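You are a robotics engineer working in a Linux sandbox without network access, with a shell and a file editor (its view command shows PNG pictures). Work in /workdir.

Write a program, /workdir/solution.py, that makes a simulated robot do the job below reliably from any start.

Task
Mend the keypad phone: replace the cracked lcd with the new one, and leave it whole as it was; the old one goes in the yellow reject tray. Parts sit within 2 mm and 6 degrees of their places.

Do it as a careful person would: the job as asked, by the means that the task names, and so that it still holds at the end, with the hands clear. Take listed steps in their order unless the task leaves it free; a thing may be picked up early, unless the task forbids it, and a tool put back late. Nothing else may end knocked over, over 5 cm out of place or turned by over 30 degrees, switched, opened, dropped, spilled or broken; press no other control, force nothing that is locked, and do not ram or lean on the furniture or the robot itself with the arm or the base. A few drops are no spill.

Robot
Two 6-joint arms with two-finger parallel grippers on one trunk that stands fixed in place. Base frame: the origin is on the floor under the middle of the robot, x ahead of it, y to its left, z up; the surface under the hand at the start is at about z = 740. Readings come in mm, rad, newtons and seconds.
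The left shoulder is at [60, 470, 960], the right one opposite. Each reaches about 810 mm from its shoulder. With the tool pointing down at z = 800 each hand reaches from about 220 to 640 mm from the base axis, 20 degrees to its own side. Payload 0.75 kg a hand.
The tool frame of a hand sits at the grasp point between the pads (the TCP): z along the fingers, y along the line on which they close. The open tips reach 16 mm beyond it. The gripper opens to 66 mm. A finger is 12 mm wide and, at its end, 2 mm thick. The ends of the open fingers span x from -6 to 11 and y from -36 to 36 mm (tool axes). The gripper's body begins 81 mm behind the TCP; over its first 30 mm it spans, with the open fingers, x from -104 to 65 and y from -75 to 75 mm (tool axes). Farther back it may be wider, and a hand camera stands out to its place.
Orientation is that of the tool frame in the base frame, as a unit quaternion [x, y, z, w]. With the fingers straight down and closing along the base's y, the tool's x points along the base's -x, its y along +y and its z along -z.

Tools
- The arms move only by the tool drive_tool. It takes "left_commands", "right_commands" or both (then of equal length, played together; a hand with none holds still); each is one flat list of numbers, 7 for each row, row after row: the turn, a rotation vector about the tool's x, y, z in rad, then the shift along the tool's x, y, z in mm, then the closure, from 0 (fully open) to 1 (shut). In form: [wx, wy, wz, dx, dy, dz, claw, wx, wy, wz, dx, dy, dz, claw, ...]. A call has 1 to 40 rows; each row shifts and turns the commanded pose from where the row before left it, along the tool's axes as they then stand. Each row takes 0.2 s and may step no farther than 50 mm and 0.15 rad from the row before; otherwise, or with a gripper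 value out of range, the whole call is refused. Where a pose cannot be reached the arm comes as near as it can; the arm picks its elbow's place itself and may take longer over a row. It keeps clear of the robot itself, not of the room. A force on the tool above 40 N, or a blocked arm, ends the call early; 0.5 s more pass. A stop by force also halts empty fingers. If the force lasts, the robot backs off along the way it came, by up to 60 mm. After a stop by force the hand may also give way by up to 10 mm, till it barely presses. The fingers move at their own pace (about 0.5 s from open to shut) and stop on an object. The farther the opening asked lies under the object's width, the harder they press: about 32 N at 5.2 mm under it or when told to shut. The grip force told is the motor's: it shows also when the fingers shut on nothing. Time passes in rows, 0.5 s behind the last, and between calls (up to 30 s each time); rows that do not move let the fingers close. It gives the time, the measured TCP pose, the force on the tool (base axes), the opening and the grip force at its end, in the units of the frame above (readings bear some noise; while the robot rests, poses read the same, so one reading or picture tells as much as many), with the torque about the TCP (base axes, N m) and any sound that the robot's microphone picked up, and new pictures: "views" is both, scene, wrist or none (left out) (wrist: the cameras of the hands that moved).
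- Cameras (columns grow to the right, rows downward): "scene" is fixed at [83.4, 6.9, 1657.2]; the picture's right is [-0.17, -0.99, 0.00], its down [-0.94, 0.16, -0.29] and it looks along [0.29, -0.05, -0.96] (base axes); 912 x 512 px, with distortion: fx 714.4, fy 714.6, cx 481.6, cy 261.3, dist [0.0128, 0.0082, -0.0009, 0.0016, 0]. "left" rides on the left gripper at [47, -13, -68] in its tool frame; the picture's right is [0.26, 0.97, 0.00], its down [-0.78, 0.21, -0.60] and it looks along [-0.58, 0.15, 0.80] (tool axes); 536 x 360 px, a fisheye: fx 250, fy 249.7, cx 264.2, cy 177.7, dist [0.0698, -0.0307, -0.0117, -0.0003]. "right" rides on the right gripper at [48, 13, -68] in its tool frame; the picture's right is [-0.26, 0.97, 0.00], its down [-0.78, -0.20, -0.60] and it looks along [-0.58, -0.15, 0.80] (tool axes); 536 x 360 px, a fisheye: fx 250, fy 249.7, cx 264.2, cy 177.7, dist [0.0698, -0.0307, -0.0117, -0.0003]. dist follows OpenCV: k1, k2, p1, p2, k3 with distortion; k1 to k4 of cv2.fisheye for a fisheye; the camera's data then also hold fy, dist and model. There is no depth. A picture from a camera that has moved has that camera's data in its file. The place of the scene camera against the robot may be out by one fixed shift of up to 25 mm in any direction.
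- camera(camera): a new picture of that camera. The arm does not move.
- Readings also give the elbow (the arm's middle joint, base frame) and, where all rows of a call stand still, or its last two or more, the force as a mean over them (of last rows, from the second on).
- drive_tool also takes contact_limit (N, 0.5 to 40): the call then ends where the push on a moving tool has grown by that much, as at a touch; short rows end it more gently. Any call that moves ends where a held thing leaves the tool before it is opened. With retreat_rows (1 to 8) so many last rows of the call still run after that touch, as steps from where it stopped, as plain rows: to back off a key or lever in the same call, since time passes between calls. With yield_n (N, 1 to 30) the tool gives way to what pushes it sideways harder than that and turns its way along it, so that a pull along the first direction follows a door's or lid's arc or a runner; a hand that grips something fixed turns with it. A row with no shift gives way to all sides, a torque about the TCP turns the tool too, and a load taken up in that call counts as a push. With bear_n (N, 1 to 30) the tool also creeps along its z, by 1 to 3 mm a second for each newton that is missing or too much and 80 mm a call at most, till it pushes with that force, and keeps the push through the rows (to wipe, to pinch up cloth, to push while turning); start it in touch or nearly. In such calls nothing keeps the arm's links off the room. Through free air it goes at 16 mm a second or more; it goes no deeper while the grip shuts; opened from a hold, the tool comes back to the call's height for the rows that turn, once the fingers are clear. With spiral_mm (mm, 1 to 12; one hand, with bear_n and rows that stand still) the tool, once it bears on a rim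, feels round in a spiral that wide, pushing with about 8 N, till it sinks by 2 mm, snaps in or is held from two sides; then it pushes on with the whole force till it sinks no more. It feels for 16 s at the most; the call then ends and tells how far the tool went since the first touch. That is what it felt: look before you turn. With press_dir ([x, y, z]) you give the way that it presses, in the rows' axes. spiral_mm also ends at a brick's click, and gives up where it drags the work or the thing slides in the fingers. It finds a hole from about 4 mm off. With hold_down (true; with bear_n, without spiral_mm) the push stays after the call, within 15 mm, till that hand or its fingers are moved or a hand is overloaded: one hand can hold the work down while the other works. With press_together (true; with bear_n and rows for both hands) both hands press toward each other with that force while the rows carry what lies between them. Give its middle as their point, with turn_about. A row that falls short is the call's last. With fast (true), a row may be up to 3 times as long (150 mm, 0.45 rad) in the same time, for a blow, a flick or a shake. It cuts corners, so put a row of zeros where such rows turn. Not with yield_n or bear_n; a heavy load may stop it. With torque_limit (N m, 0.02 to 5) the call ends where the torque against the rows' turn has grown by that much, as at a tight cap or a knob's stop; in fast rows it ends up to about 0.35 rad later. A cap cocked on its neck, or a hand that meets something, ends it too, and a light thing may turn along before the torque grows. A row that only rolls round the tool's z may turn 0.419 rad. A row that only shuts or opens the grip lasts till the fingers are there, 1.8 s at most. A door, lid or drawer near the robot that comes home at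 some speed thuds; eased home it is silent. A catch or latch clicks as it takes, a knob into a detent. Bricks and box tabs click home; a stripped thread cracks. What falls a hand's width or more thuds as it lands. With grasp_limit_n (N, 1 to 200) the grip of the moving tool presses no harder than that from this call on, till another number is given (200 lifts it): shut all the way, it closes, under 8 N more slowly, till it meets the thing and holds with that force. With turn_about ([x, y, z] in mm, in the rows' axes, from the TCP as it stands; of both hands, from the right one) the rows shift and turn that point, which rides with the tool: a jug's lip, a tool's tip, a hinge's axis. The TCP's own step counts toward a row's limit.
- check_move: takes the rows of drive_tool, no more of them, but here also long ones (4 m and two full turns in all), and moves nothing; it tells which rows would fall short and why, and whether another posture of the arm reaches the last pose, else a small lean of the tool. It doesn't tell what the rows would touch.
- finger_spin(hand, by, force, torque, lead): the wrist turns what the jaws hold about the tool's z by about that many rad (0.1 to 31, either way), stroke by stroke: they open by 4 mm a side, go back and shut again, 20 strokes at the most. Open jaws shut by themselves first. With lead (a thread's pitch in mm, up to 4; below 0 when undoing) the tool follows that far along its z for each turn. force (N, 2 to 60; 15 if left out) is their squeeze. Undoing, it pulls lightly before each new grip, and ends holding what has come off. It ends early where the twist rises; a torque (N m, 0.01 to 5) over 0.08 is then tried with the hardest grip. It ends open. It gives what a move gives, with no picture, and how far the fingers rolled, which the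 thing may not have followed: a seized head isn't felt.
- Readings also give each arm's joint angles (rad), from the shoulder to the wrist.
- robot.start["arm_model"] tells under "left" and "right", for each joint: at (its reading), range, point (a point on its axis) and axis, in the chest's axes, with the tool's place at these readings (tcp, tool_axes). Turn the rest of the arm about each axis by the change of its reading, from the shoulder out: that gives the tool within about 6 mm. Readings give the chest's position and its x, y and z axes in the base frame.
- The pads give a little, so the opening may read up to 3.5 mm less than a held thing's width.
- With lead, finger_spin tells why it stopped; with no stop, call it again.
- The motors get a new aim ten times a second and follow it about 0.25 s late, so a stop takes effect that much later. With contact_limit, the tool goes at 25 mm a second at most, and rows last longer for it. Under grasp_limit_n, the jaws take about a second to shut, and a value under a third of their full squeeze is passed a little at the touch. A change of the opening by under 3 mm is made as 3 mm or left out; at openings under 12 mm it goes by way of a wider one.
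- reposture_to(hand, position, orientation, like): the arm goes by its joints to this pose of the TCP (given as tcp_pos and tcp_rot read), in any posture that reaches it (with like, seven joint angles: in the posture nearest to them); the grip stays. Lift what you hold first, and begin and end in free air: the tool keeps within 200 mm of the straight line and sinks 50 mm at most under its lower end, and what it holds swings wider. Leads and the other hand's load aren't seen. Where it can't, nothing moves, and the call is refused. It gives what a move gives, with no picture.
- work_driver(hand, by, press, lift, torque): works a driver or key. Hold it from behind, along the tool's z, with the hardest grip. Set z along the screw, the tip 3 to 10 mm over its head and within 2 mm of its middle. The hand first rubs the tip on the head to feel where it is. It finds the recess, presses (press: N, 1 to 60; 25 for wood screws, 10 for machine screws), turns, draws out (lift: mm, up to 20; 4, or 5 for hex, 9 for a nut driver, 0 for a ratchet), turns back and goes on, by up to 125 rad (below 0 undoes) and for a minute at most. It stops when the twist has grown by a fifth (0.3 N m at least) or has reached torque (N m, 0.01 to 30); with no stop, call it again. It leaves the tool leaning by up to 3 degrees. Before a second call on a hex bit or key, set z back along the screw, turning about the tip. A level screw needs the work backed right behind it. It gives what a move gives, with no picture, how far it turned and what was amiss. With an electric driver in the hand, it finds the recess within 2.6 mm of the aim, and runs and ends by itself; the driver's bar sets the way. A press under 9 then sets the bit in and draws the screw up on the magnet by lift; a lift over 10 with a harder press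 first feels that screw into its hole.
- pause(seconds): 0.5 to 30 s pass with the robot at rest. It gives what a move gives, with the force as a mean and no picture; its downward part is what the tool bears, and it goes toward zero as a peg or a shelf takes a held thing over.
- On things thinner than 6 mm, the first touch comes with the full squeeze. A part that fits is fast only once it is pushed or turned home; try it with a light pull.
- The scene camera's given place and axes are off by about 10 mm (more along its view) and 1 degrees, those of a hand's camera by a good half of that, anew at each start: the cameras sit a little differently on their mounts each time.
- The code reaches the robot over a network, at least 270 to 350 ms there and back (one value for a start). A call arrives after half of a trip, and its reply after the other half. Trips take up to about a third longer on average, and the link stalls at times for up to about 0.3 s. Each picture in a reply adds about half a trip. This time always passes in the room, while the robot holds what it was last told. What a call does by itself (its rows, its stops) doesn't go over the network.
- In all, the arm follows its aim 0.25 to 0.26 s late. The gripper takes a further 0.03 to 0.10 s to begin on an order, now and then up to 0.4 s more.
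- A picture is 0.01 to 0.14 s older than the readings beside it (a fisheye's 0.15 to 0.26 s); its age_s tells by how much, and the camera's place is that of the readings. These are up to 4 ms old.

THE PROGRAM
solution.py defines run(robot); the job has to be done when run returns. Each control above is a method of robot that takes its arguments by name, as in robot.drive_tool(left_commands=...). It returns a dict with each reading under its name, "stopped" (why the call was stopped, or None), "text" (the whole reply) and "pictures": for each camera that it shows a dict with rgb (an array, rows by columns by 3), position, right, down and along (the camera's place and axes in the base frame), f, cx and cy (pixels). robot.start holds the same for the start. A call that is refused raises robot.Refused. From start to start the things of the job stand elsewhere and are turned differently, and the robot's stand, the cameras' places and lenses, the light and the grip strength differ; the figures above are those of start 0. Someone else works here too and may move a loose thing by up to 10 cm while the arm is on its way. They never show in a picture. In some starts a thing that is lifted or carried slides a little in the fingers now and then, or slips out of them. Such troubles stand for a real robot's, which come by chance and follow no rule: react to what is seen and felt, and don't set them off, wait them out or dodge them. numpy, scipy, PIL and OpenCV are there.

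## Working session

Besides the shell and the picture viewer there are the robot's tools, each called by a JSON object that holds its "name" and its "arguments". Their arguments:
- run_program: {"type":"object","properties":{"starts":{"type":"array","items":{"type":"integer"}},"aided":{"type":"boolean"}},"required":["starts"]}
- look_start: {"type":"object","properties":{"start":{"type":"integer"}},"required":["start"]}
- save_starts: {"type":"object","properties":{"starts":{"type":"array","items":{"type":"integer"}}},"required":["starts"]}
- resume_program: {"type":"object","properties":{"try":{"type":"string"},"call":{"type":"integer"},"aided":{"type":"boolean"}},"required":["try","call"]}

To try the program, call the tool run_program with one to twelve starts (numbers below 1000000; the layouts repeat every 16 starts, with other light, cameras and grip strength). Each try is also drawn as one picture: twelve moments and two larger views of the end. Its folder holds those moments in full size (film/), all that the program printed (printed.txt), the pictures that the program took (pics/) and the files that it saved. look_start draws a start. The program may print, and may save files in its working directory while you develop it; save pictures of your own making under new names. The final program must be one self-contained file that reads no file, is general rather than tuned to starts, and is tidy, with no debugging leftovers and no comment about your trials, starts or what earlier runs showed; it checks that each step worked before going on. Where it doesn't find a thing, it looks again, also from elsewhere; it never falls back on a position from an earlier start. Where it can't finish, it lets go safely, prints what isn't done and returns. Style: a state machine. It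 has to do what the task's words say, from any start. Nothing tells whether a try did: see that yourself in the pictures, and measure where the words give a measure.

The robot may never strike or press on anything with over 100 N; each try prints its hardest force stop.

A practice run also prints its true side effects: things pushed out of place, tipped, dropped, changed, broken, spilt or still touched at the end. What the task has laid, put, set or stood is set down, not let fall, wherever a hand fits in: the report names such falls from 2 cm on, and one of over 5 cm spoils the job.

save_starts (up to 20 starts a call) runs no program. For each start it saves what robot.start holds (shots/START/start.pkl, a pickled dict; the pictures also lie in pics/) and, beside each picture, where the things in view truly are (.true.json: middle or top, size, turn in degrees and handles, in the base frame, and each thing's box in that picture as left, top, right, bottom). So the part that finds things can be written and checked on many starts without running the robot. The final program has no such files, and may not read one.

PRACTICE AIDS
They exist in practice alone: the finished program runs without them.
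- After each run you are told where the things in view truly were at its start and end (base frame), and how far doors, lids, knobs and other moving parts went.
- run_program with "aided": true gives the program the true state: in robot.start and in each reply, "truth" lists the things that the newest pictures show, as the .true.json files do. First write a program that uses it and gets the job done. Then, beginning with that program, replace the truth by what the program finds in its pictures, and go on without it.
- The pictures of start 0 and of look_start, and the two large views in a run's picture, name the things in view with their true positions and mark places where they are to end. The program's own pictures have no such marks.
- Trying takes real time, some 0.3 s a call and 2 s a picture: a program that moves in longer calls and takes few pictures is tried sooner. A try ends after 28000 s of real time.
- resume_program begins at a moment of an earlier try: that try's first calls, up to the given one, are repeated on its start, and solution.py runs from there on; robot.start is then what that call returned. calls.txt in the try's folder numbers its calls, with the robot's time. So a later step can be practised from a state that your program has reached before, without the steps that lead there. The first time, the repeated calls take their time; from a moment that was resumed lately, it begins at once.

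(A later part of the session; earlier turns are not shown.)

View /workdir/pics/m.png

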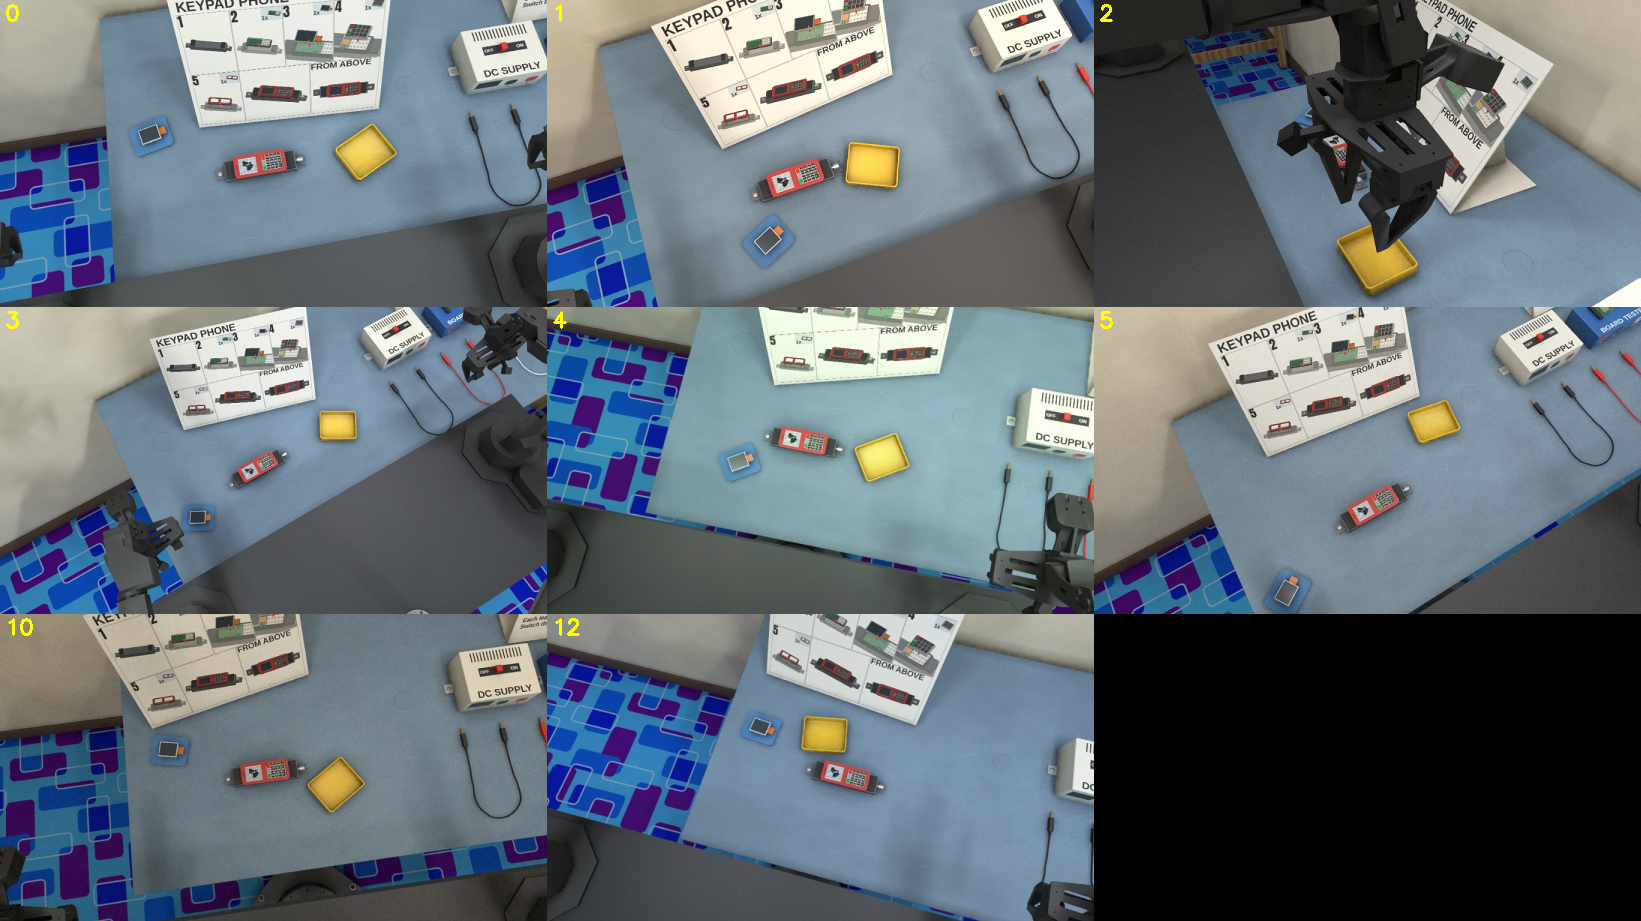

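View /workdir/pics/m2.png

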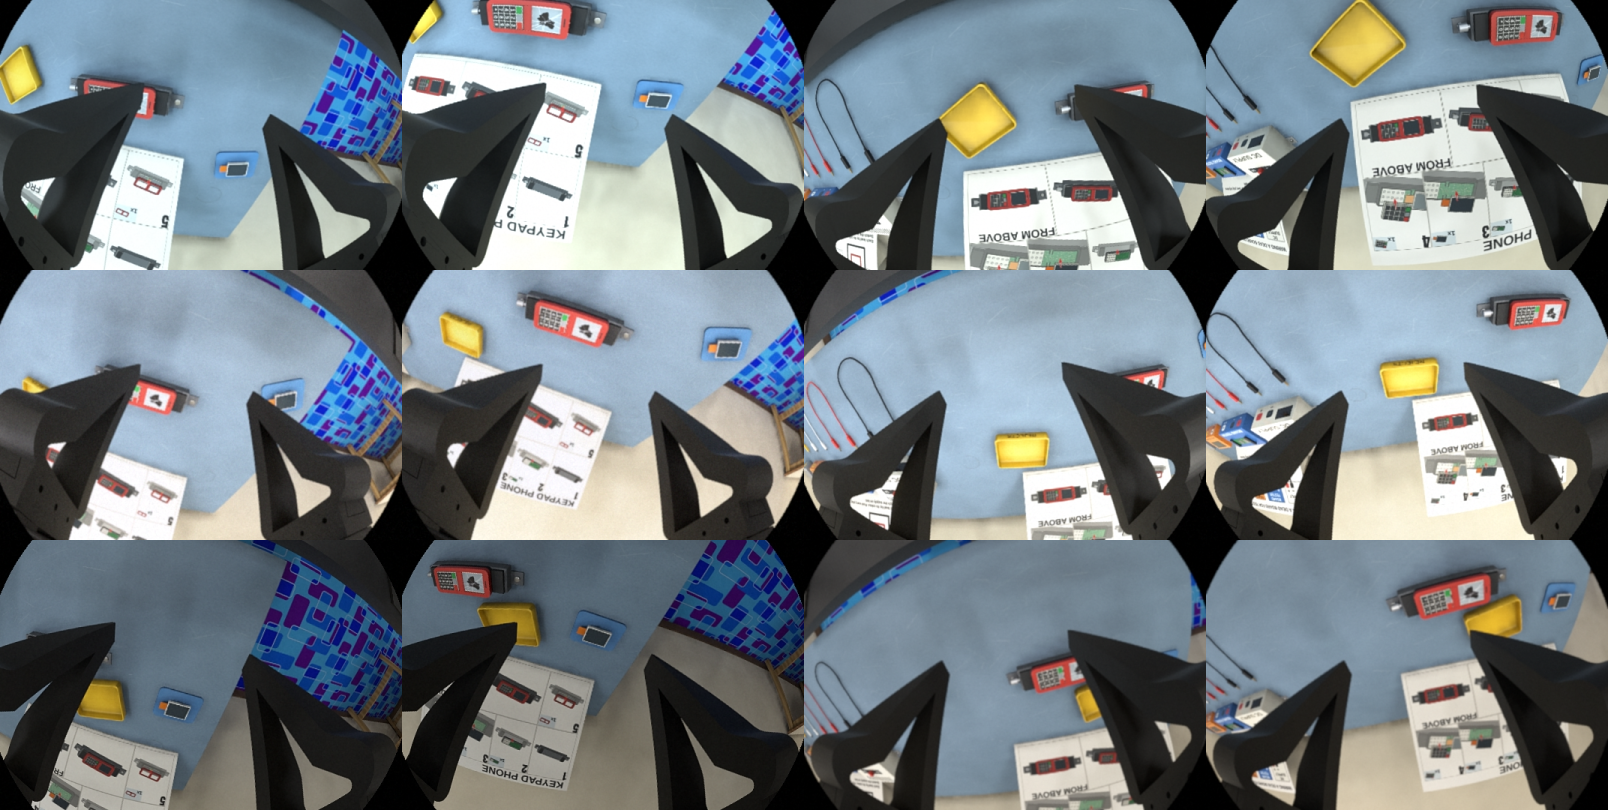

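```bash
cd /workdir; ls; ls src dev; cat mk.sh; wc -l src/*.py dev/*.py; cat src/a_geo.py src/b_pic.py
```

```text
__pycache__
dev
mk.sh
pics
runs
shots
solution.py
src
start0
tools_ov.py
dev:
base0.py
dbg.py
e1.py
e10.py
e10b.py
e11.py
e11b.py
e12.py
e12b.py
e13.py
e13b.py
e14.py
e14b.py
e15.py
e15b.py
e2.py
e3.py
e4.py
e5.py
e6.py
e7.py
e8.py
e8b.py
e9.py
e9b.py
fing.pkl
fing.py
geo.py
lib.py
mont.py
off.py
plot.py
t1.py
t10.py
t11.py
t12.py
t13.py
t14.py
t15.py
t2.py
t3.py
t4.py
t5.py
t6.py
t7.py
t8.py
t9.py
vw.py
x0.py

src:
a_geo.py
b_pic.py
c_fit.py
d_models.py
e_hand.py
#!/bin/bash
cd /workdir; cat src/[a-e]_*.py > dev/lib.py; cat dev/lib.py dev/dbg.py dev/$1 > solution.py; python3 -m py_compile solution.py
    78 src/a_geo.py
    86 src/b_pic.py
   150 src/c_fit.py
    24 src/d_models.py
   210 src/e_hand.py
    34 dev/base0.py
    30 dev/dbg.py
    22 dev/e1.py
    25 dev/e10.py
    17 dev/e10b.py
    27 dev/e11.py
    17 dev/e11b.py
    43 dev/e12.py
    15 dev/e12b.py
    43 dev/e13.py
    15 dev/e13b.py
    49 dev/e14.py
    21 dev/e14b.py
    39 dev/e15.py
    11 dev/e15b.py
    16 dev/e2.py
    21 dev/e3.py
    29 dev/e4.py
    13 dev/e5.py
    40 dev/e6.py
    23 dev/e7.py
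    35 dev/e8.py
    27 dev/e8b.py
    54 dev/e9.py
    26 dev/e9b.py
    69 dev/fing.py
    59 dev/geo.py
   548 dev/lib.py
    17 dev/mont.py
    35 dev/off.py
    15 dev/plot.py
     7 dev/t1.py
     9 dev/t10.py
    19 dev/t11.py
     7 dev/t12.py
     9 dev/t13.py
     4 dev/t14.py
    11 dev/t15.py
    16 dev/t2.py
    59 dev/t3.py
    28 dev/t4.py
    20 dev/t5.py
    14 dev/t6.py
     5 dev/t7.py
     4 dev/t8.py
    19 dev/t9.py
    14 dev/vw.py
    28 dev/x0.py
  2256 total
import cv2
import numpy as np
from scipy.spatial.transform import Rotation

# ---------------------------------------------------------------- rigid poses

UP = np.array([0.0, 0.0, 1.0])


def pose(rot=None, pos=(0.0, 0.0, 0.0)):
    out = np.eye(4)
    if rot is not None:
        out[:3, :3] = rot
    out[:3, 3] = pos
    return out


def shift(x=0.0, y=0.0, z=0.0):
    return pose(pos=(x, y, z))


def turn(axis, degrees):
    return pose(Rotation.from_euler(axis, degrees, degrees=True).as_matrix())


def inverse(t):
    return pose(t[:3, :3].T, -t[:3, :3].T @ t[:3, 3])


def apply(t, points):
    return np.asarray(points, float) @ t[:3, :3].T + t[:3, 3]


def from_twist(v):
    """The pose with rotation vector v[:3] and position v[3:]."""
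    return pose(Rotation.from_rotvec(v[:3]).as_matrix(), v[3:])


def to_twist(t):
    return np.r_[Rotation.from_matrix(t[:3, :3]).as_rotvec(), t[:3, 3]]


def gap(goal, now):
    """Turn and shift from one pose to another, in base axes."""
    return np.r_[Rotation.from_matrix(goal[:3, :3] @ now[:3, :3].T).as_rotvec(),
                 goal[:3, 3] - now[:3, 3]]


def moved(t, v):
    """A pose after a turn about its own origin and a shift, in base axes."""
    return pose(Rotation.from_rotvec(v[:3]).as_matrix() @ t[:3, :3], t[:3, 3] + v[3:])


def raised(t, height):
    return shift(z=height) @ t


def yaw_of(t):
    return np.degrees(np.arctan2(t[1, 0], t[0, 0]))


def lean_of(t):
    """Degrees between a pose's z and the z of the frame it is given in."""
    return np.degrees(np.arccos(np.clip(t[2, 2], -1.0, 1.0)))


def lying(x, y, z, yaw):
    return shift(x, y, z) @ turn('z', yaw)


def wrapped(degrees):
    return (degrees + 180.0) % 360.0 - 180.0


def unit(v):
    return v / (np.linalg.norm(v, axis=-1, keepdims=True) + 1e-12)


# ------------------------------------------------------------------- pictures

class Picture:
    """A picture with its lens, and the camera's pose in the base frame."""

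    def __init__(self, data, camera=None):
        self.rgb = cv2.GaussianBlur(np.asarray(data['rgb'], np.float32), (0, 0), 0.6)
        self.focal = np.array([data['f'], data.get('fy', data['f'])], float)
        self.centre = np.array([data['cx'], data['cy']], float)
        self.dist = np.r_[np.asarray(data.get('dist', []), float), np.zeros(5)]
        self.fisheye = data.get('model') == 'fisheye'
        if camera is None:
            u, _, v = np.linalg.svd(np.array([data['right'], data['down'], data['along']], float).T)
            camera = pose(u @ v, data['position'])
        self.camera = camera
        height, width = self.rgb.shape[:2]
        self.clear = np.zeros((height, width), np.uint8)
        self.clear[3:-3, 3:-3] = 1
        if self.fisheye:
            v, u = np.ogrid[:height, :width]
            self.clear[np.hypot(u - self.centre[0], v - self.centre[1]) > 1.02 * self.focal[0]] = 0

    def pixels(self, points):
        """Pixels of points given in the camera's frame."""
        p, k = np.asarray(points, float), self.dist
        if self.fisheye:
            r = np.hypot(p[..., 0], p[..., 1]) + 1e-9
            t = np.minimum(np.arctan2(r, p[..., 2]), 1.35)
            t2 = t * t
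            xy = p[..., :2] * (t * (1 + t2 * (k[0] + t2 * (k[1] + t2 * (k[2] + t2 * k[3])))) / r)[..., None]
        else:
            depth = np.maximum(p[..., 2], 1.0)
            a, b = np.clip(p[..., 0] / depth, -2, 2), np.clip(p[..., 1] / depth, -2, 2)
            r2 = a * a + b * b
            s = 1 + r2 * (k[0] + r2 * (k[1] + r2 * k[4]))
            xy = np.stack([a * s + 2 * k[2] * a * b + k[3] * (r2 + 2 * a * a),
                           b * s + k[2] * (r2 + 2 * b * b) + 2 * k[3] * a * b], -1)
        return xy * self.focal + self.centre

    def project(self, points):
        """Pixels of points given in the base frame."""
        return self.pixels(apply(inverse(self.camera), points))

    def hide(self, points, margin=3):
        """Mark the convex hull of these base-frame points as hiding what lies behind."""
        points = np.asarray(points, float)
        between = [(1 - a) * points[:, None] + a * points[None] for a in (0.0, 0.25, 0.5)]
        hull = cv2.convexHull(np.round(self.project(np.reshape(between, (-1, 3)))).astype(np.int32))
        cv2.fillConvexPoly(self.clear, hull, 0)
        cv2.polylines(self.clear, [hull], True, 0, 2 * margin + 1)

    def is_clear(self, uv):
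        height, width = self.clear.shape
        u = np.clip(np.round(uv[..., 0]).astype(int), 0, width - 1)
        v = np.clip(np.round(uv[..., 1]).astype(int), 0, height - 1)
        return self.clear[v, u] > 0


def sample(image, uv):
    """Bilinear samples of an image at an array of pixels of any shape."""
    flat = uv.reshape(-1, 2).astype(np.float32)
    count = len(flat)
    flat = np.vstack([flat, np.zeros((-count % 512, 2), np.float32)]).reshape(-1, 512, 2)
    out = cv2.remap(image, flat[..., 0], flat[..., 1], cv2.INTER_LINEAR, borderMode=cv2.BORDER_REPLICATE)
    return out.reshape((-1,) + image.shape[2:])[:count].reshape(uv.shape[:-1] + image.shape[2:])


def find_edges(image, uv, normal, tint, reach):
    """Along each normal: the offset and height of the steepest fall of the tinted value."""
    steps = np.arange(-reach - 1.5, reach + 1.51, 0.5)
    side = normal[:, ::-1] * [1, -1]
    line = uv[:, None] + steps[None, :, None] * normal[:, None]
    colours = sum(sample(image, line + a * side[:, None]) for a in (-1, 0, 1)) / 3
    profile = np.einsum('nkc,nc->nk', colours, tint)
    fall = (profile[:, :-4] - profile[:, 4:] + profile[:, 1:-3] - profile[:, 3:-1]) / 1.5
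    steps = steps[2:-2]
    peak = np.zeros(fall.shape, bool)
    peak[:, 1:-1] = (fall[:, 1:-1] >= fall[:, :-2]) & (fall[:, 1:-1] >= fall[:, 2:])
    merit = np.where(peak, np.sqrt(np.maximum(fall, 0)) * np.exp(-0.5 * (steps / reach) ** 2), 0)
    at = np.clip(merit.argmax(1), 1, len(steps) - 2)
    rows = np.arange(len(uv))
    a, b, c = fall[rows, at - 1], fall[rows, at], fall[rows, at + 1]
    offset = steps[at] + 0.5 * np.clip(0.5 * (a - c) / np.minimum(a - 2 * b + c, -1e-6), -1, 1)
    return offset, np.where(peak[rows, at], b, 0)
```

```bash
cd /workdir; cat src/c_fit.py src/d_models.py
```

```text
# --------------------------------------------------------------- edge models

class Edges:
    """Points on a thing's edges, each with its direction, its outward side and the colour step there.

    drop is the height of a wall of the same colour under the edge: where the
    camera sees that wall, the step lies at the wall's foot.
    """

    FIELDS = ('point', 'along', 'out', 'tint', 'drop')

    def __init__(self, point, along, out, tint, drop):
        self.point, self.along, self.out, self.tint, self.drop = point, along, out, tint, drop

    def __add__(self, other):
        return Edges(*(np.concatenate([getattr(self, f), getattr(other, f)]) for f in self.FIELDS))

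    def __len__(self):
        return len(self.point)

    def only(self, keep):
        return Edges(*(getattr(self, f)[keep] for f in self.FIELDS))

    def placed(self, t):
        rot = t[:3, :3].T
        return Edges(apply(t, self.point), self.along @ rot, self.out @ rot, self.tint, self.drop)

    def seen(self, picture, in_camera):
        """The visible edge points, their pixels and their outward normals in the picture."""
        eye = inverse(in_camera)[:3, 3]
        facing = ((eye - self.point) * self.out).sum(1) > 0
        point = self.point - np.outer(facing * self.drop, UP)
        uv, ahead, outside = picture.pixels(apply(in_camera, np.array(
            [point, point + 0.3 * self.along, point + 0.3 * self.out])))
        normal = unit(ahead - uv)[:, ::-1] * [1, -1]
        return point, uv, normal * np.where(((outside - uv) * normal).sum(1) < 0, -1, 1)[:, None]


def segment(a, b, out, tint, drop=0.0, spacing=2.0):
    a, b = np.array(a, float), np.array(b, float)
    count = max(2, int(round(np.linalg.norm(b - a) / spacing)) + 1)
    rows = np.ones((count, 1))
    return Edges(np.linspace(a, b, count), rows * unit(b - a), rows * np.array(out, float),
                 rows * np.array(tint, float), np.full(count, float(drop)))


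def rectangle(x0, x1, half, z, tint, drop=0.0, corner=1.5, hole=False, y=0.0, sides='xXyY', spacing=2.0):
    """The edges of a level rectangle whose inside (for a hole: outside) has the tint."""
    s = -1.0 if hole else 1.0
    y0, y1 = y - half, y + half
    lines = {'x': ((x0, y0 + corner, z), (x0, y1 - corner, z), (-s, 0, 0)),
             'X': ((x1, y0 + corner, z), (x1, y1 - corner, z), (s, 0, 0)),
             'y': ((x0 + corner, y0, z), (x1 - corner, y0, z), (0, -s, 0)),
             'Y': ((x0 + corner, y1, z), (x1 - corner, y1, z), (0, s, 0))}
    parts = [segment(*lines[side], tint, drop, spacing) for side in sides]
    return sum(parts[1:], parts[0])


class Fit:
    """A fitted pose, the share of the clear edge points that agree, and their number."""

    def __init__(self, t, share, count, spread):
        self.pose, self.share, self.count, self.spread = t, share, count, spread


EDGE_MIN = 10.0


def refine(views, start, sigma, reaches=(6, 4, 2.5, 2), prior=None):
    """Fit one pose to the edges in (picture, edges) views.

    sigma holds the prior's spread: degrees about, and mm along, the thing's axes.
    """
    prior = start if prior is None else prior
    stiff = 1.0 / np.r_[np.radians(sigma[:3]), sigma[3:]]
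    nudges = np.diag([1e-4] * 3 + [1e-2] * 3)
    nudged = [from_twist(v) for v in nudges]
    t = start
    for reach in reaches:
        found = []
        for picture, edges in views:
            to_camera = inverse(picture.camera)
            point, uv, normal = edges.seen(picture, to_camera @ t)
            offset, height = find_edges(picture.rgb, uv, normal, edges.tint, reach)
            goal = uv + offset[:, None] * normal
            clear = picture.is_clear(uv) & picture.is_clear(goal)
            found.append((picture, to_camera, point[clear], goal[clear], normal[clear], height[clear]))
        height = np.concatenate([f[5] for f in found])
        trust = np.clip(height / (2.5 * EDGE_MIN), 0, 1) * (height > EDGE_MIN)

        def misses(at):
            return np.concatenate([((pic.pixels(apply(cam @ at, p)) - q) * n).sum(1)
                                   for pic, cam, p, q, n, _ in found])

        for scale in (0.6, 0.4, 0.25, 0.25):
            miss = misses(t)
            slope = np.array([misses(t @ n) - miss for n in nudged]).T / nudges.diagonal()
            weight = trust / (1 + (miss / (scale * reach)) ** 2) ** 2 / 0.6 ** 2
            normal_matrix = slope.T @ (slope * weight[:, None]) + np.diag(stiff ** 2)
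            pull = slope.T @ (weight * miss) + stiff ** 2 * to_twist(inverse(prior) @ t)
            t = t @ from_twist(-np.linalg.solve(normal_matrix, pull))
    agree = (np.abs(misses(t)) < 0.8) & (height > EDGE_MIN)
    spread = np.sqrt(np.diag(np.linalg.inv(normal_matrix)))
    return Fit(t, agree.sum() / max(len(agree), 1), int(agree.sum()), np.r_[np.degrees(spread[:3]), spread[3:]])


def best_guesses(picture, edges, guesses, keep=3, blur=1.5):
    """The poses, of many, at which the edges best meet the picture's colour steps."""
    image = cv2.GaussianBlur(picture.rgb, (0, 0), blur)
    edges = edges.only(slice(None, None, max(1, len(edges) // 90)))
    guesses = inverse(picture.camera) @ np.asarray(guesses)
    eye = inverse(guesses[len(guesses) // 2])[:3, 3]
    point = edges.point - np.outer((((eye - edges.point) * edges.out).sum(1) > 0) * edges.drop, UP)
    scores = []
    for chunk in np.array_split(guesses, 1 + len(guesses) // 1000):
        uv, outside = (picture.pixels(p @ chunk[:, :3, :3].transpose(0, 2, 1) + chunk[:, None, :3, 3])
                       for p in (point, point + 0.3 * edges.out))
        step = unit(outside - uv) * 1.3 * blur
        fall = ((sample(image, uv - step) - sample(image, uv + step)) * edges.tint).sum(-1)
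        scores.append((np.tanh(fall / 30.0) * picture.is_clear(uv)).sum(1))
    best = []
    for i in np.argsort(-np.concatenate(scores))[:300]:
        if all(np.abs(apply(guesses[i], point) - apply(b, point)).max() > 3.0 for b in best):
            best.append(guesses[i])
            if len(best) == keep:
                break
    return [picture.camera @ b for b in best]


def spread_around(t, xy, step, yaws=(0.0,), heights=(0.0,)):
    """A grid of poses round t, in its own axes."""
    line = np.arange(-np.ceil(xy / step), np.ceil(xy / step) + 0.5) * step
    grid = np.array(np.meshgrid(line, line, heights)).reshape(3, -1).T
    out = np.tile(np.array([turn('z', yaw) for yaw in yaws])[:, None], (1, len(grid), 1, 1))
    out[:, :, :3, 3] = grid
    return t @ out.reshape(-1, 4, 4)


def locate(picture, edges, guess, xy, yaw=4.0, height=0.0, sigma=(3, 3, 6, 10, 10, 6)):
    """Search round a guess for the thing, and fit it."""
    distance = np.linalg.norm(guess[:3, 3] - picture.camera[:3, 3])
    step = max(1.0, 3.0 * distance / picture.focal[0])
    size = np.linalg.norm(edges.point[:, :2], axis=1).max()
    yaws = np.linspace(-yaw, yaw, 1 + 2 * int(np.ceil(np.radians(yaw) * size / (1.5 * step))))
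    heights = np.linspace(-height, height, 1 + 2 * int(np.ceil(height * size / distance / (1.5 * step))))
    starts = best_guesses(picture, edges, spread_around(guess, xy, step, yaws, heights))
    fits = [refine([(picture, edges)], s, np.array(sigma, float), prior=guess) for s in starts]
    return max(fits, key=lambda fit: fit.count)


# ------------------------------------------------------- the phone and its parts

BRIGHT = np.array([0.33, 0.34, 0.33])
RED = np.array([1.0, -1.0, 0.0])
GREEN = np.array([-1.0, 1.0, 0.0])
ORANGE = np.array([0.8, 0.0, -0.8])
PALE = np.array([0.5, 0.25, 0.25])

FASCIA_EDGES = (rectangle(-57.0, 57.0, 25.0, 0.0, RED, drop=6.2, corner=10.0)
                + rectangle(-46.5, -7.5, 18.2, 0.0, RED, drop=0.45, hole=True)
                + rectangle(3.65, 49.25, 18.2, 0.0, RED, drop=0.45, hole=True))


def key_edges(row, column, tint):
    x, y = 8.6 * (row - 2), 11.5 * (column - 1)
    return rectangle(x - 3.85, x + 3.85, 5.3, 0.0, tint, corner=1.2, y=y, spacing=2.7)


MAT_EDGES = sum((key_edges(row, column, -BRIGHT) for row in range(1, 5) for column in range(3)),
                key_edges(0, 0, 1.5 * GREEN) + key_edges(0, 2, RED))

LCD_EDGES = (rectangle(-22.0, 22.0, 18.0, 0.0, PALE, drop=3.0, sides='xyY')
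             + rectangle(-20.5, 20.5, 16.5, 0.0, BRIGHT, hole=True))
```

```bash
cd /workdir; cat src/e_hand.py; cat dev/dbg.py dev/x0.py
```

```text
# ------------------------------------------------------------------ the hands

FULL_OPENING = 66.0
TIP = np.array([3.6, 0.0, 16.0])          # middle of the fingers' ends, tool frame
JOINTS = [0, 1, 3, 4, 5, 6]
ROW_MM, ROW_RAD = 30.0, 0.12
MOST_CALLS = 1500
MOST_LEAD = 0.045


def finger_edges(opening):
    """The outline of the two fingers' ends, as the hand's camera sees it (tool frame)."""
    parts = []
    for s in (-1.0, 1.0):
        y = s * opening / 2
        for a, b, out in (((8.91, y + s * 3.1, 13.83), (14.61, y + s * 14.8, -14.07), (1, s, 0)),
                          ((-2.0, y + s * 0.15, 13.83), (-11.92, y + s * 2.86, -14.07), (-1, -s, 0)),
                          ((6.53, y - s * 0.05, 15.94), (0.7, y - s * 0.05, 15.98), (0, -s, 0))):
            parts.append(segment(a, b, unit(np.array(out, float)), -BRIGHT, spacing=2.3 if out[0] else 1.0))
    return sum(parts[1:], parts[0])


def finger_hulls(opening):
    """Convex pieces that cover the fingers (tool frame)."""
    tip = [(8.5, 0, 16), (8.5, 2.3, 16), (-1.3, 0, 16), (-1.3, 2.3, 16)]
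    middle = [(17, 0, -25), (17, 19.5, -25), (-16, 3, -25), (-16, 19.5, -25)]
    knuckle = [(24, 0, -36), (24, 24, -36), (26, 0, -46), (26, 26, -46), (20, 0, -65), (20, 30, -65),
               (-28, 4, -60), (-28, 30, -60)]
    return [(np.array(piece, float) + (0, opening / 2, 0)) * (1, s, 1)
            for s in (-1, 1) for piece in (tip + middle, middle + knuckle)]


class Stuck(Exception):
    """A step did not work, and the job can't go on."""


class Hand:
    """One arm: its readings, its commanded pose, and moves that allow for the joints' friction."""

    def __init__(self, robot, side):
        self.robot, self.side = robot, side
        self.model = robot.start['arm_model'][side]
        self.chest = pose(np.array(robot.start['chest axes'], float).T, robot.start['chest position'])
        self.take(robot.start)
        self.command = self.pose.copy()
        self.calls = 0
        self.adrift = False
        self.claw = 1.0 - min(self.opening / FULL_OPENING, 1.0)
        self.mount = inverse(self.pose) @ Picture(robot.start['pictures'][side]).camera
        # How far each joint's command has to lead it to move it down or up (rad).
        self.lead = np.array([[-4, -24, -4, 0, -7, -4], [3, 2, 14, 6, -1, 3]]) * 1e-3

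    def take(self, reply):
        key = self.side + '_'
        self.reply = reply
        self.pose = pose(Rotation.from_quat(reply[key + 'tcp_rot']).as_matrix(), reply[key + 'tcp_pos'])
        self.angles = np.array(reply[key + 'joint angles'], float)[JOINTS]
        self.opening = reply[key + 'opening']
        self.grip = reply[key + 'finger_force']
        self.wrench = np.r_[reply[key + 'ft_torque'], reply[key + 'contact_force']]

    def kinematics(self, angles):
        """The tool's pose and Jacobian at these joint angles."""
        t, axes, points = self.chest, [], []
        for j, angle in zip(JOINTS, angles):
            axis, point = unit(np.array(self.model['axis'][j], float)), np.array(self.model['point'][j], float)
            axes.append(t[:3, :3] @ axis)
            points.append(apply(t, point))
            rot = Rotation.from_rotvec(axis * (angle - self.model['at'][j])).as_matrix()
            t = t @ pose(rot, point - rot @ point)
        tool = t @ pose(Rotation.from_matrix(np.array(self.model['tool_axes'], float).T).as_matrix(),
                        self.model['tcp'])
        return tool, np.vstack([np.transpose(axes), np.cross(axes, tool[:3, 3] - np.array(points)).T])

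    def drive(self, goals, still=0, speed=ROW_MM, **options):
        """Lead the commanded pose through these poses, then stand for some rows."""
        rows, at = [], self.command
        for goal in goals:
            step = gap(goal, at)
            count = int(max(1, np.ceil(np.linalg.norm(step[3:]) / speed), np.ceil(np.linalg.norm(step[:3]) / ROW_RAD)))
            for _ in range(count):
                ahead = moved(at, step / count)
                rows.append(list(to_twist(inverse(at) @ ahead)) + [self.claw])
                at = ahead
        rows += [[0.0] * 6 + [self.claw]] * still
        self.calls += 1
        if len(rows) > 120 or self.calls > MOST_CALLS:
            raise Stuck('the %s arm has moved more than the job should take' % self.side)
        for first in range(0, len(rows), 40):
            flat = [float(v) for row in rows[first:first + 40] for v in row]
            self.take(self.robot.drive_tool(**{self.side + '_commands': flat}, **options))
            if self.reply['stopped'] or 'out of reach' in self.reply['text']:
                self.command, self.adrift = self.pose.copy(), True
                return False
        self.command = at
        return True

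    def anchor(self):
        """In free air: make the commanded pose known again, after a call that was cut short."""
        self.command, self.adrift = self.pose.copy(), False
        self.take(self.robot.reposture_to(
            hand=self.side, position=self.pose[:3, 3].tolist(),
            orientation=Rotation.from_matrix(self.pose[:3, :3]).as_quat().tolist(),
            like=[float(a) for a in self.reply[self.side + '_joint angles']]))

    def set_opening(self, width, **options):
        self.claw = float(np.clip(1.0 - width / FULL_OPENING, 0.0, 1.0))
        return self.drive([], still=5, **options)

    def jacobian(self):
        return self.kinematics(self.angles)[1]

    def step_to(self, goal, learn=True):
        """One short move, with each joint's command led by what its friction takes."""
        jacobian, before = self.jacobian(), self.pose
        miss = gap(goal, before)
        miss[:3] -= np.clip(miss[:3], -0.003, 0.003)
        wanted = np.clip(np.linalg.solve(jacobian, miss), -0.08, 0.08)
        size = np.abs(wanted) * np.maximum(np.linalg.norm(jacobian[3:], axis=0), 60.0)
        way = (wanted > 0).astype(int)
        middle, edge = self.lead.mean(0), self.lead[way, range(6)]
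        slack = 0.3 * (self.lead[1] - self.lead[0])
        idle = np.clip(np.linalg.solve(jacobian, gap(self.command, before)), middle - slack, middle + slack)
        lead = np.where(size > 0.15, middle + (edge - middle) * np.clip(0.75 + size / 6, 0, 1), idle)
        done = self.drive([moved(before, jacobian @ lead), moved(before, jacobian @ (lead + wanted))],
                          still=1, speed=12.0)
        if done and learn:
            went = np.linalg.solve(jacobian, gap(self.pose, before))
            change = np.where(np.abs(went) > 0.3 * np.abs(wanted),
                              0.4 * (wanted - went + lead - edge), 0.8 * (wanted - went))
            self.lead[way, range(6)] += np.where(size > 0.15, np.clip(change, -0.005, 0.005), 0.0)
            self.lead = np.clip(np.sort(self.lead, axis=0), -MOST_LEAD, MOST_LEAD)
        return done

    def settle(self, goal, across=0.6, height=0.8, degrees=0.7, tries=14):
        """Bring the read pose to the goal; the longer it takes, the more is let pass."""
        for count in range(tries):
            miss, ease = gap(goal, self.pose), 1.0 + max(0, count - 5) * 0.1
            if (np.hypot(miss[3], miss[4]) < across * ease and abs(miss[5]) < height * ease
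                    and np.degrees(np.linalg.norm(miss[:3])) < degrees * ease):
                return True
            self.step_to(goal)
        return False

    def relax(self):
        """Put every joint's command in the middle of its friction band, so that nothing creeps."""
        self.drive([moved(self.pose, self.jacobian() @ self.lead.mean(0))], still=1)

    def plumb(self, height, still=1, speed=6.0):
        """Shift the command straight up or down, with the friction taken up first."""
        jacobian = self.jacobian()
        wanted = np.linalg.solve(jacobian, np.r_[np.zeros(5), np.sign(height)])
        now = np.linalg.solve(jacobian, gap(self.command, self.pose))
        edge = np.where(wanted > 0, np.maximum(now, self.lead[1]), np.minimum(now, self.lead[0]))
        start = moved(self.pose, jacobian @ np.where(np.abs(wanted) > 2e-4, edge, now))
        return self.drive([start, raised(start, height)], still=still, speed=speed)

    def touch_down(self, expected, beyond=3.0):
        """Go straight down till the hand is held up, near an expected height; tell whether it was."""
        self.plumb(min(expected + 1.0 - self.pose[2, 3], -1.0))
        heights = [self.pose[2, 3]]
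        while heights[-1] > expected - beyond and len(heights) < 12:
            self.drive([raised(self.command, -1.3)], still=1)
            heights.append(self.pose[2, 3])
            if len(heights) > 2 and heights[-3] - heights[-1] < 0.7:
                return True
        return False

    def lower_to(self, height):
        """Go straight down to a read height, in ever shorter steps."""
        self.plumb(-max(0.6 * (self.pose[2, 3] - height) - 0.5, 0.3))
        for _ in range(7):
            left = self.pose[2, 3] - height
            if left < 0.3:
                return True
            self.drive([raised(self.command, -max(0.8 * left, 0.5))], still=1, speed=4.0)
        return False

    def travel(self, *goals):
        jacobian = self.kinematics(self.angles)[1]
        return self.drive([moved(g, jacobian @ self.lead.mean(0)) for g in goals], still=2)

    def look(self):
        """A picture from the hand's camera, with the fingers masked."""
        self.drive([], still=1, views='wrist')
        picture = Picture(self.reply['pictures'][self.side], self.pose @ self.mount)
        for hull in finger_hulls(self.opening):
            picture.hide(apply(self.pose, hull))
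        return picture

    def calibrate(self):
        """Find how the camera sits on the hand, from the outline of the fingers."""
        views = []
        for width in (42.0, FULL_OPENING):
            self.set_opening(width)
            self.drive([], still=1, views='wrist')
            views.append((Picture(self.reply['pictures'][self.side], np.eye(4)), finger_edges(self.opening)))
        fit = fit_mount(views, self.mount)
        self.mount = inverse(fit.pose)
        return fit


def fit_mount(views, given):
    """The tool's pose in the camera's frame."""
    guess = inverse(given)
    starts = best_guesses(*views[-1], spread_around(np.eye(4), 12.0, 1.0, heights=np.arange(-16, 17, 4.0)) @ guess)
    fits = [refine(views, s, np.array([0.5, 0.5, 0.5, 20, 20, 20]), prior=guess) for s in starts]
    return max(fits, key=lambda fit: fit.count)


import pickle as _pk
np.set_printoptions(precision=2, suppress=True, linewidth=200)
_LOG=open('log.txt','w'); _REC=[]
def log(*a): print(*a,file=_LOG); _LOG.flush()
def f1(v): return '['+' '.join(f'{a:.1f}' for a in v)+']'
def pp(t): return f1(t[:3,3])+f' yaw {yaw_of(t):.1f} rp '+f1(np.degrees([np.arcsin(t[2,1]),-np.arcsin(t[2,0])]))
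def gg(a,b):
    g=gap(a,b); return f1(g[3:])+f1(np.degrees(g[:3]))
def truth(o,name):
    for t in o.get('truth',[]):
        if t['name']==name: return t
def tt(o,name):
    t=truth(o,name); return None if t is None else (t.get('centre'),t.get('yaw'),t.get('tilt'),t.get('foot_top_z'))
def extra(o):
    skip=('time','left_','right_','chest','left joints','right joints')
    return [l for l in o['text'].split('\n') if not l.startswith(skip)]
def snap(h,tag):
    p=h.look(); o=h.reply
    _REC.append(dict(tag=tag,side=h.side,data=o['pictures'][h.side],pose=h.pose,mount=h.mount,opening=h.opening,truth=o.get('truth')))
    _pk.dump(_REC,open('rec.pkl','wb')); return p
def st(h,tag): log(tag,'t',h.reply['time'],'pos',f1(h.pose[:3,3]),'cmd-rd',gg(h.command,h.pose),'F',f1(h.wrench[3:]),'op',h.opening,h.grip,h.reply['stopped'] or '',extra(h.reply) or '')
DOWN=pose(np.diag([-1.,1.,-1.]))

import time as _time
_T0=_time.time(); WALL=900
_drive0=Hand.drive
def _drive(self,*a,**k):
    if _time.time()-_T0>WALL: raise SystemExit('watchdog')
    return _drive0(self,*a,**k)
Hand.drive=_drive
grasp=lambda x,z,tilt=0: shift(x,0,z)@DOWN@turn('y',tilt)@shift(*-TIP)
def inhand(L,T,tilt=0): return pp(inverse(L.pose@inverse(grasp(0,0,tilt)))@T)
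def dump(L,**k):
    _pk.dump(dict(k,mount=L.mount,lead=L.lead,command=L.command,claw=L.claw,model=L.model),open('state.pkl','wb'))
def restore(robot,side,path):
    S=_pk.load(open(path,'rb')); L=Hand.__new__(Hand); L.robot=robot; L.side=side; L.calls=0; L.adrift=False; L.chest=shift(0,0,960)
    for k in('mount','lead','command','claw','model'): setattr(L,k,S[k])
    L.take(robot.start); return L,S
def see(L,tag,E,T,xy=4,**k):
    p=snap(L,tag); f=locate(p,E,T,xy,**k); log(tag,'%.2f %d'%(f.share,f.count),pp(f.pose),'inhand',inhand(L,f.pose)); return f.pose
def glide(L,goal,across=0.6,height=0.3,degrees=0.6,tries=25,tag=None):
    """closed-loop approach from above"""
    boost=np.zeros(6); last=np.zeros(6); hist=[]
    for n in range(tries):
        miss=gap(goal,L.pose); lat=np.hypot(miss[3],miss[4]); rot=np.degrees(np.linalg.norm(miss[:3])); hist.append(miss[3:])
        if lat<across and abs(miss[5])<height and rot<degrees: break
        J=L.jacobian()
        if miss[5]<-0.8: miss[5]=min(0.5*miss[5],-0.8)
        miss[:3]-=np.clip(miss[:3],-0.003,0.003)
        w=np.linalg.solve(J,miss); lever=np.maximum(np.linalg.norm(J[3:],axis=0),80.0)
        step=0.8*w+np.sign(w)*boost*(np.sign(w)==np.sign(last))*(np.abs(w)*lever>0.2)
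        before=L.pose
        L.drive([moved(L.command,J@step)],still=1,speed=6.0)
        went=np.linalg.solve(J,gap(L.pose,before))
        stuck=(went*np.sign(w)<0.35*np.abs(w))&(np.abs(w)*lever>0.2)
        boost=np.where(stuck,np.minimum(boost*(np.sign(w)==np.sign(last))+0.001,0.003),0.0); last=w
    log('  glide',tag,n,' '.join(f1(h) for h in hist))
    return n<tries-1
```

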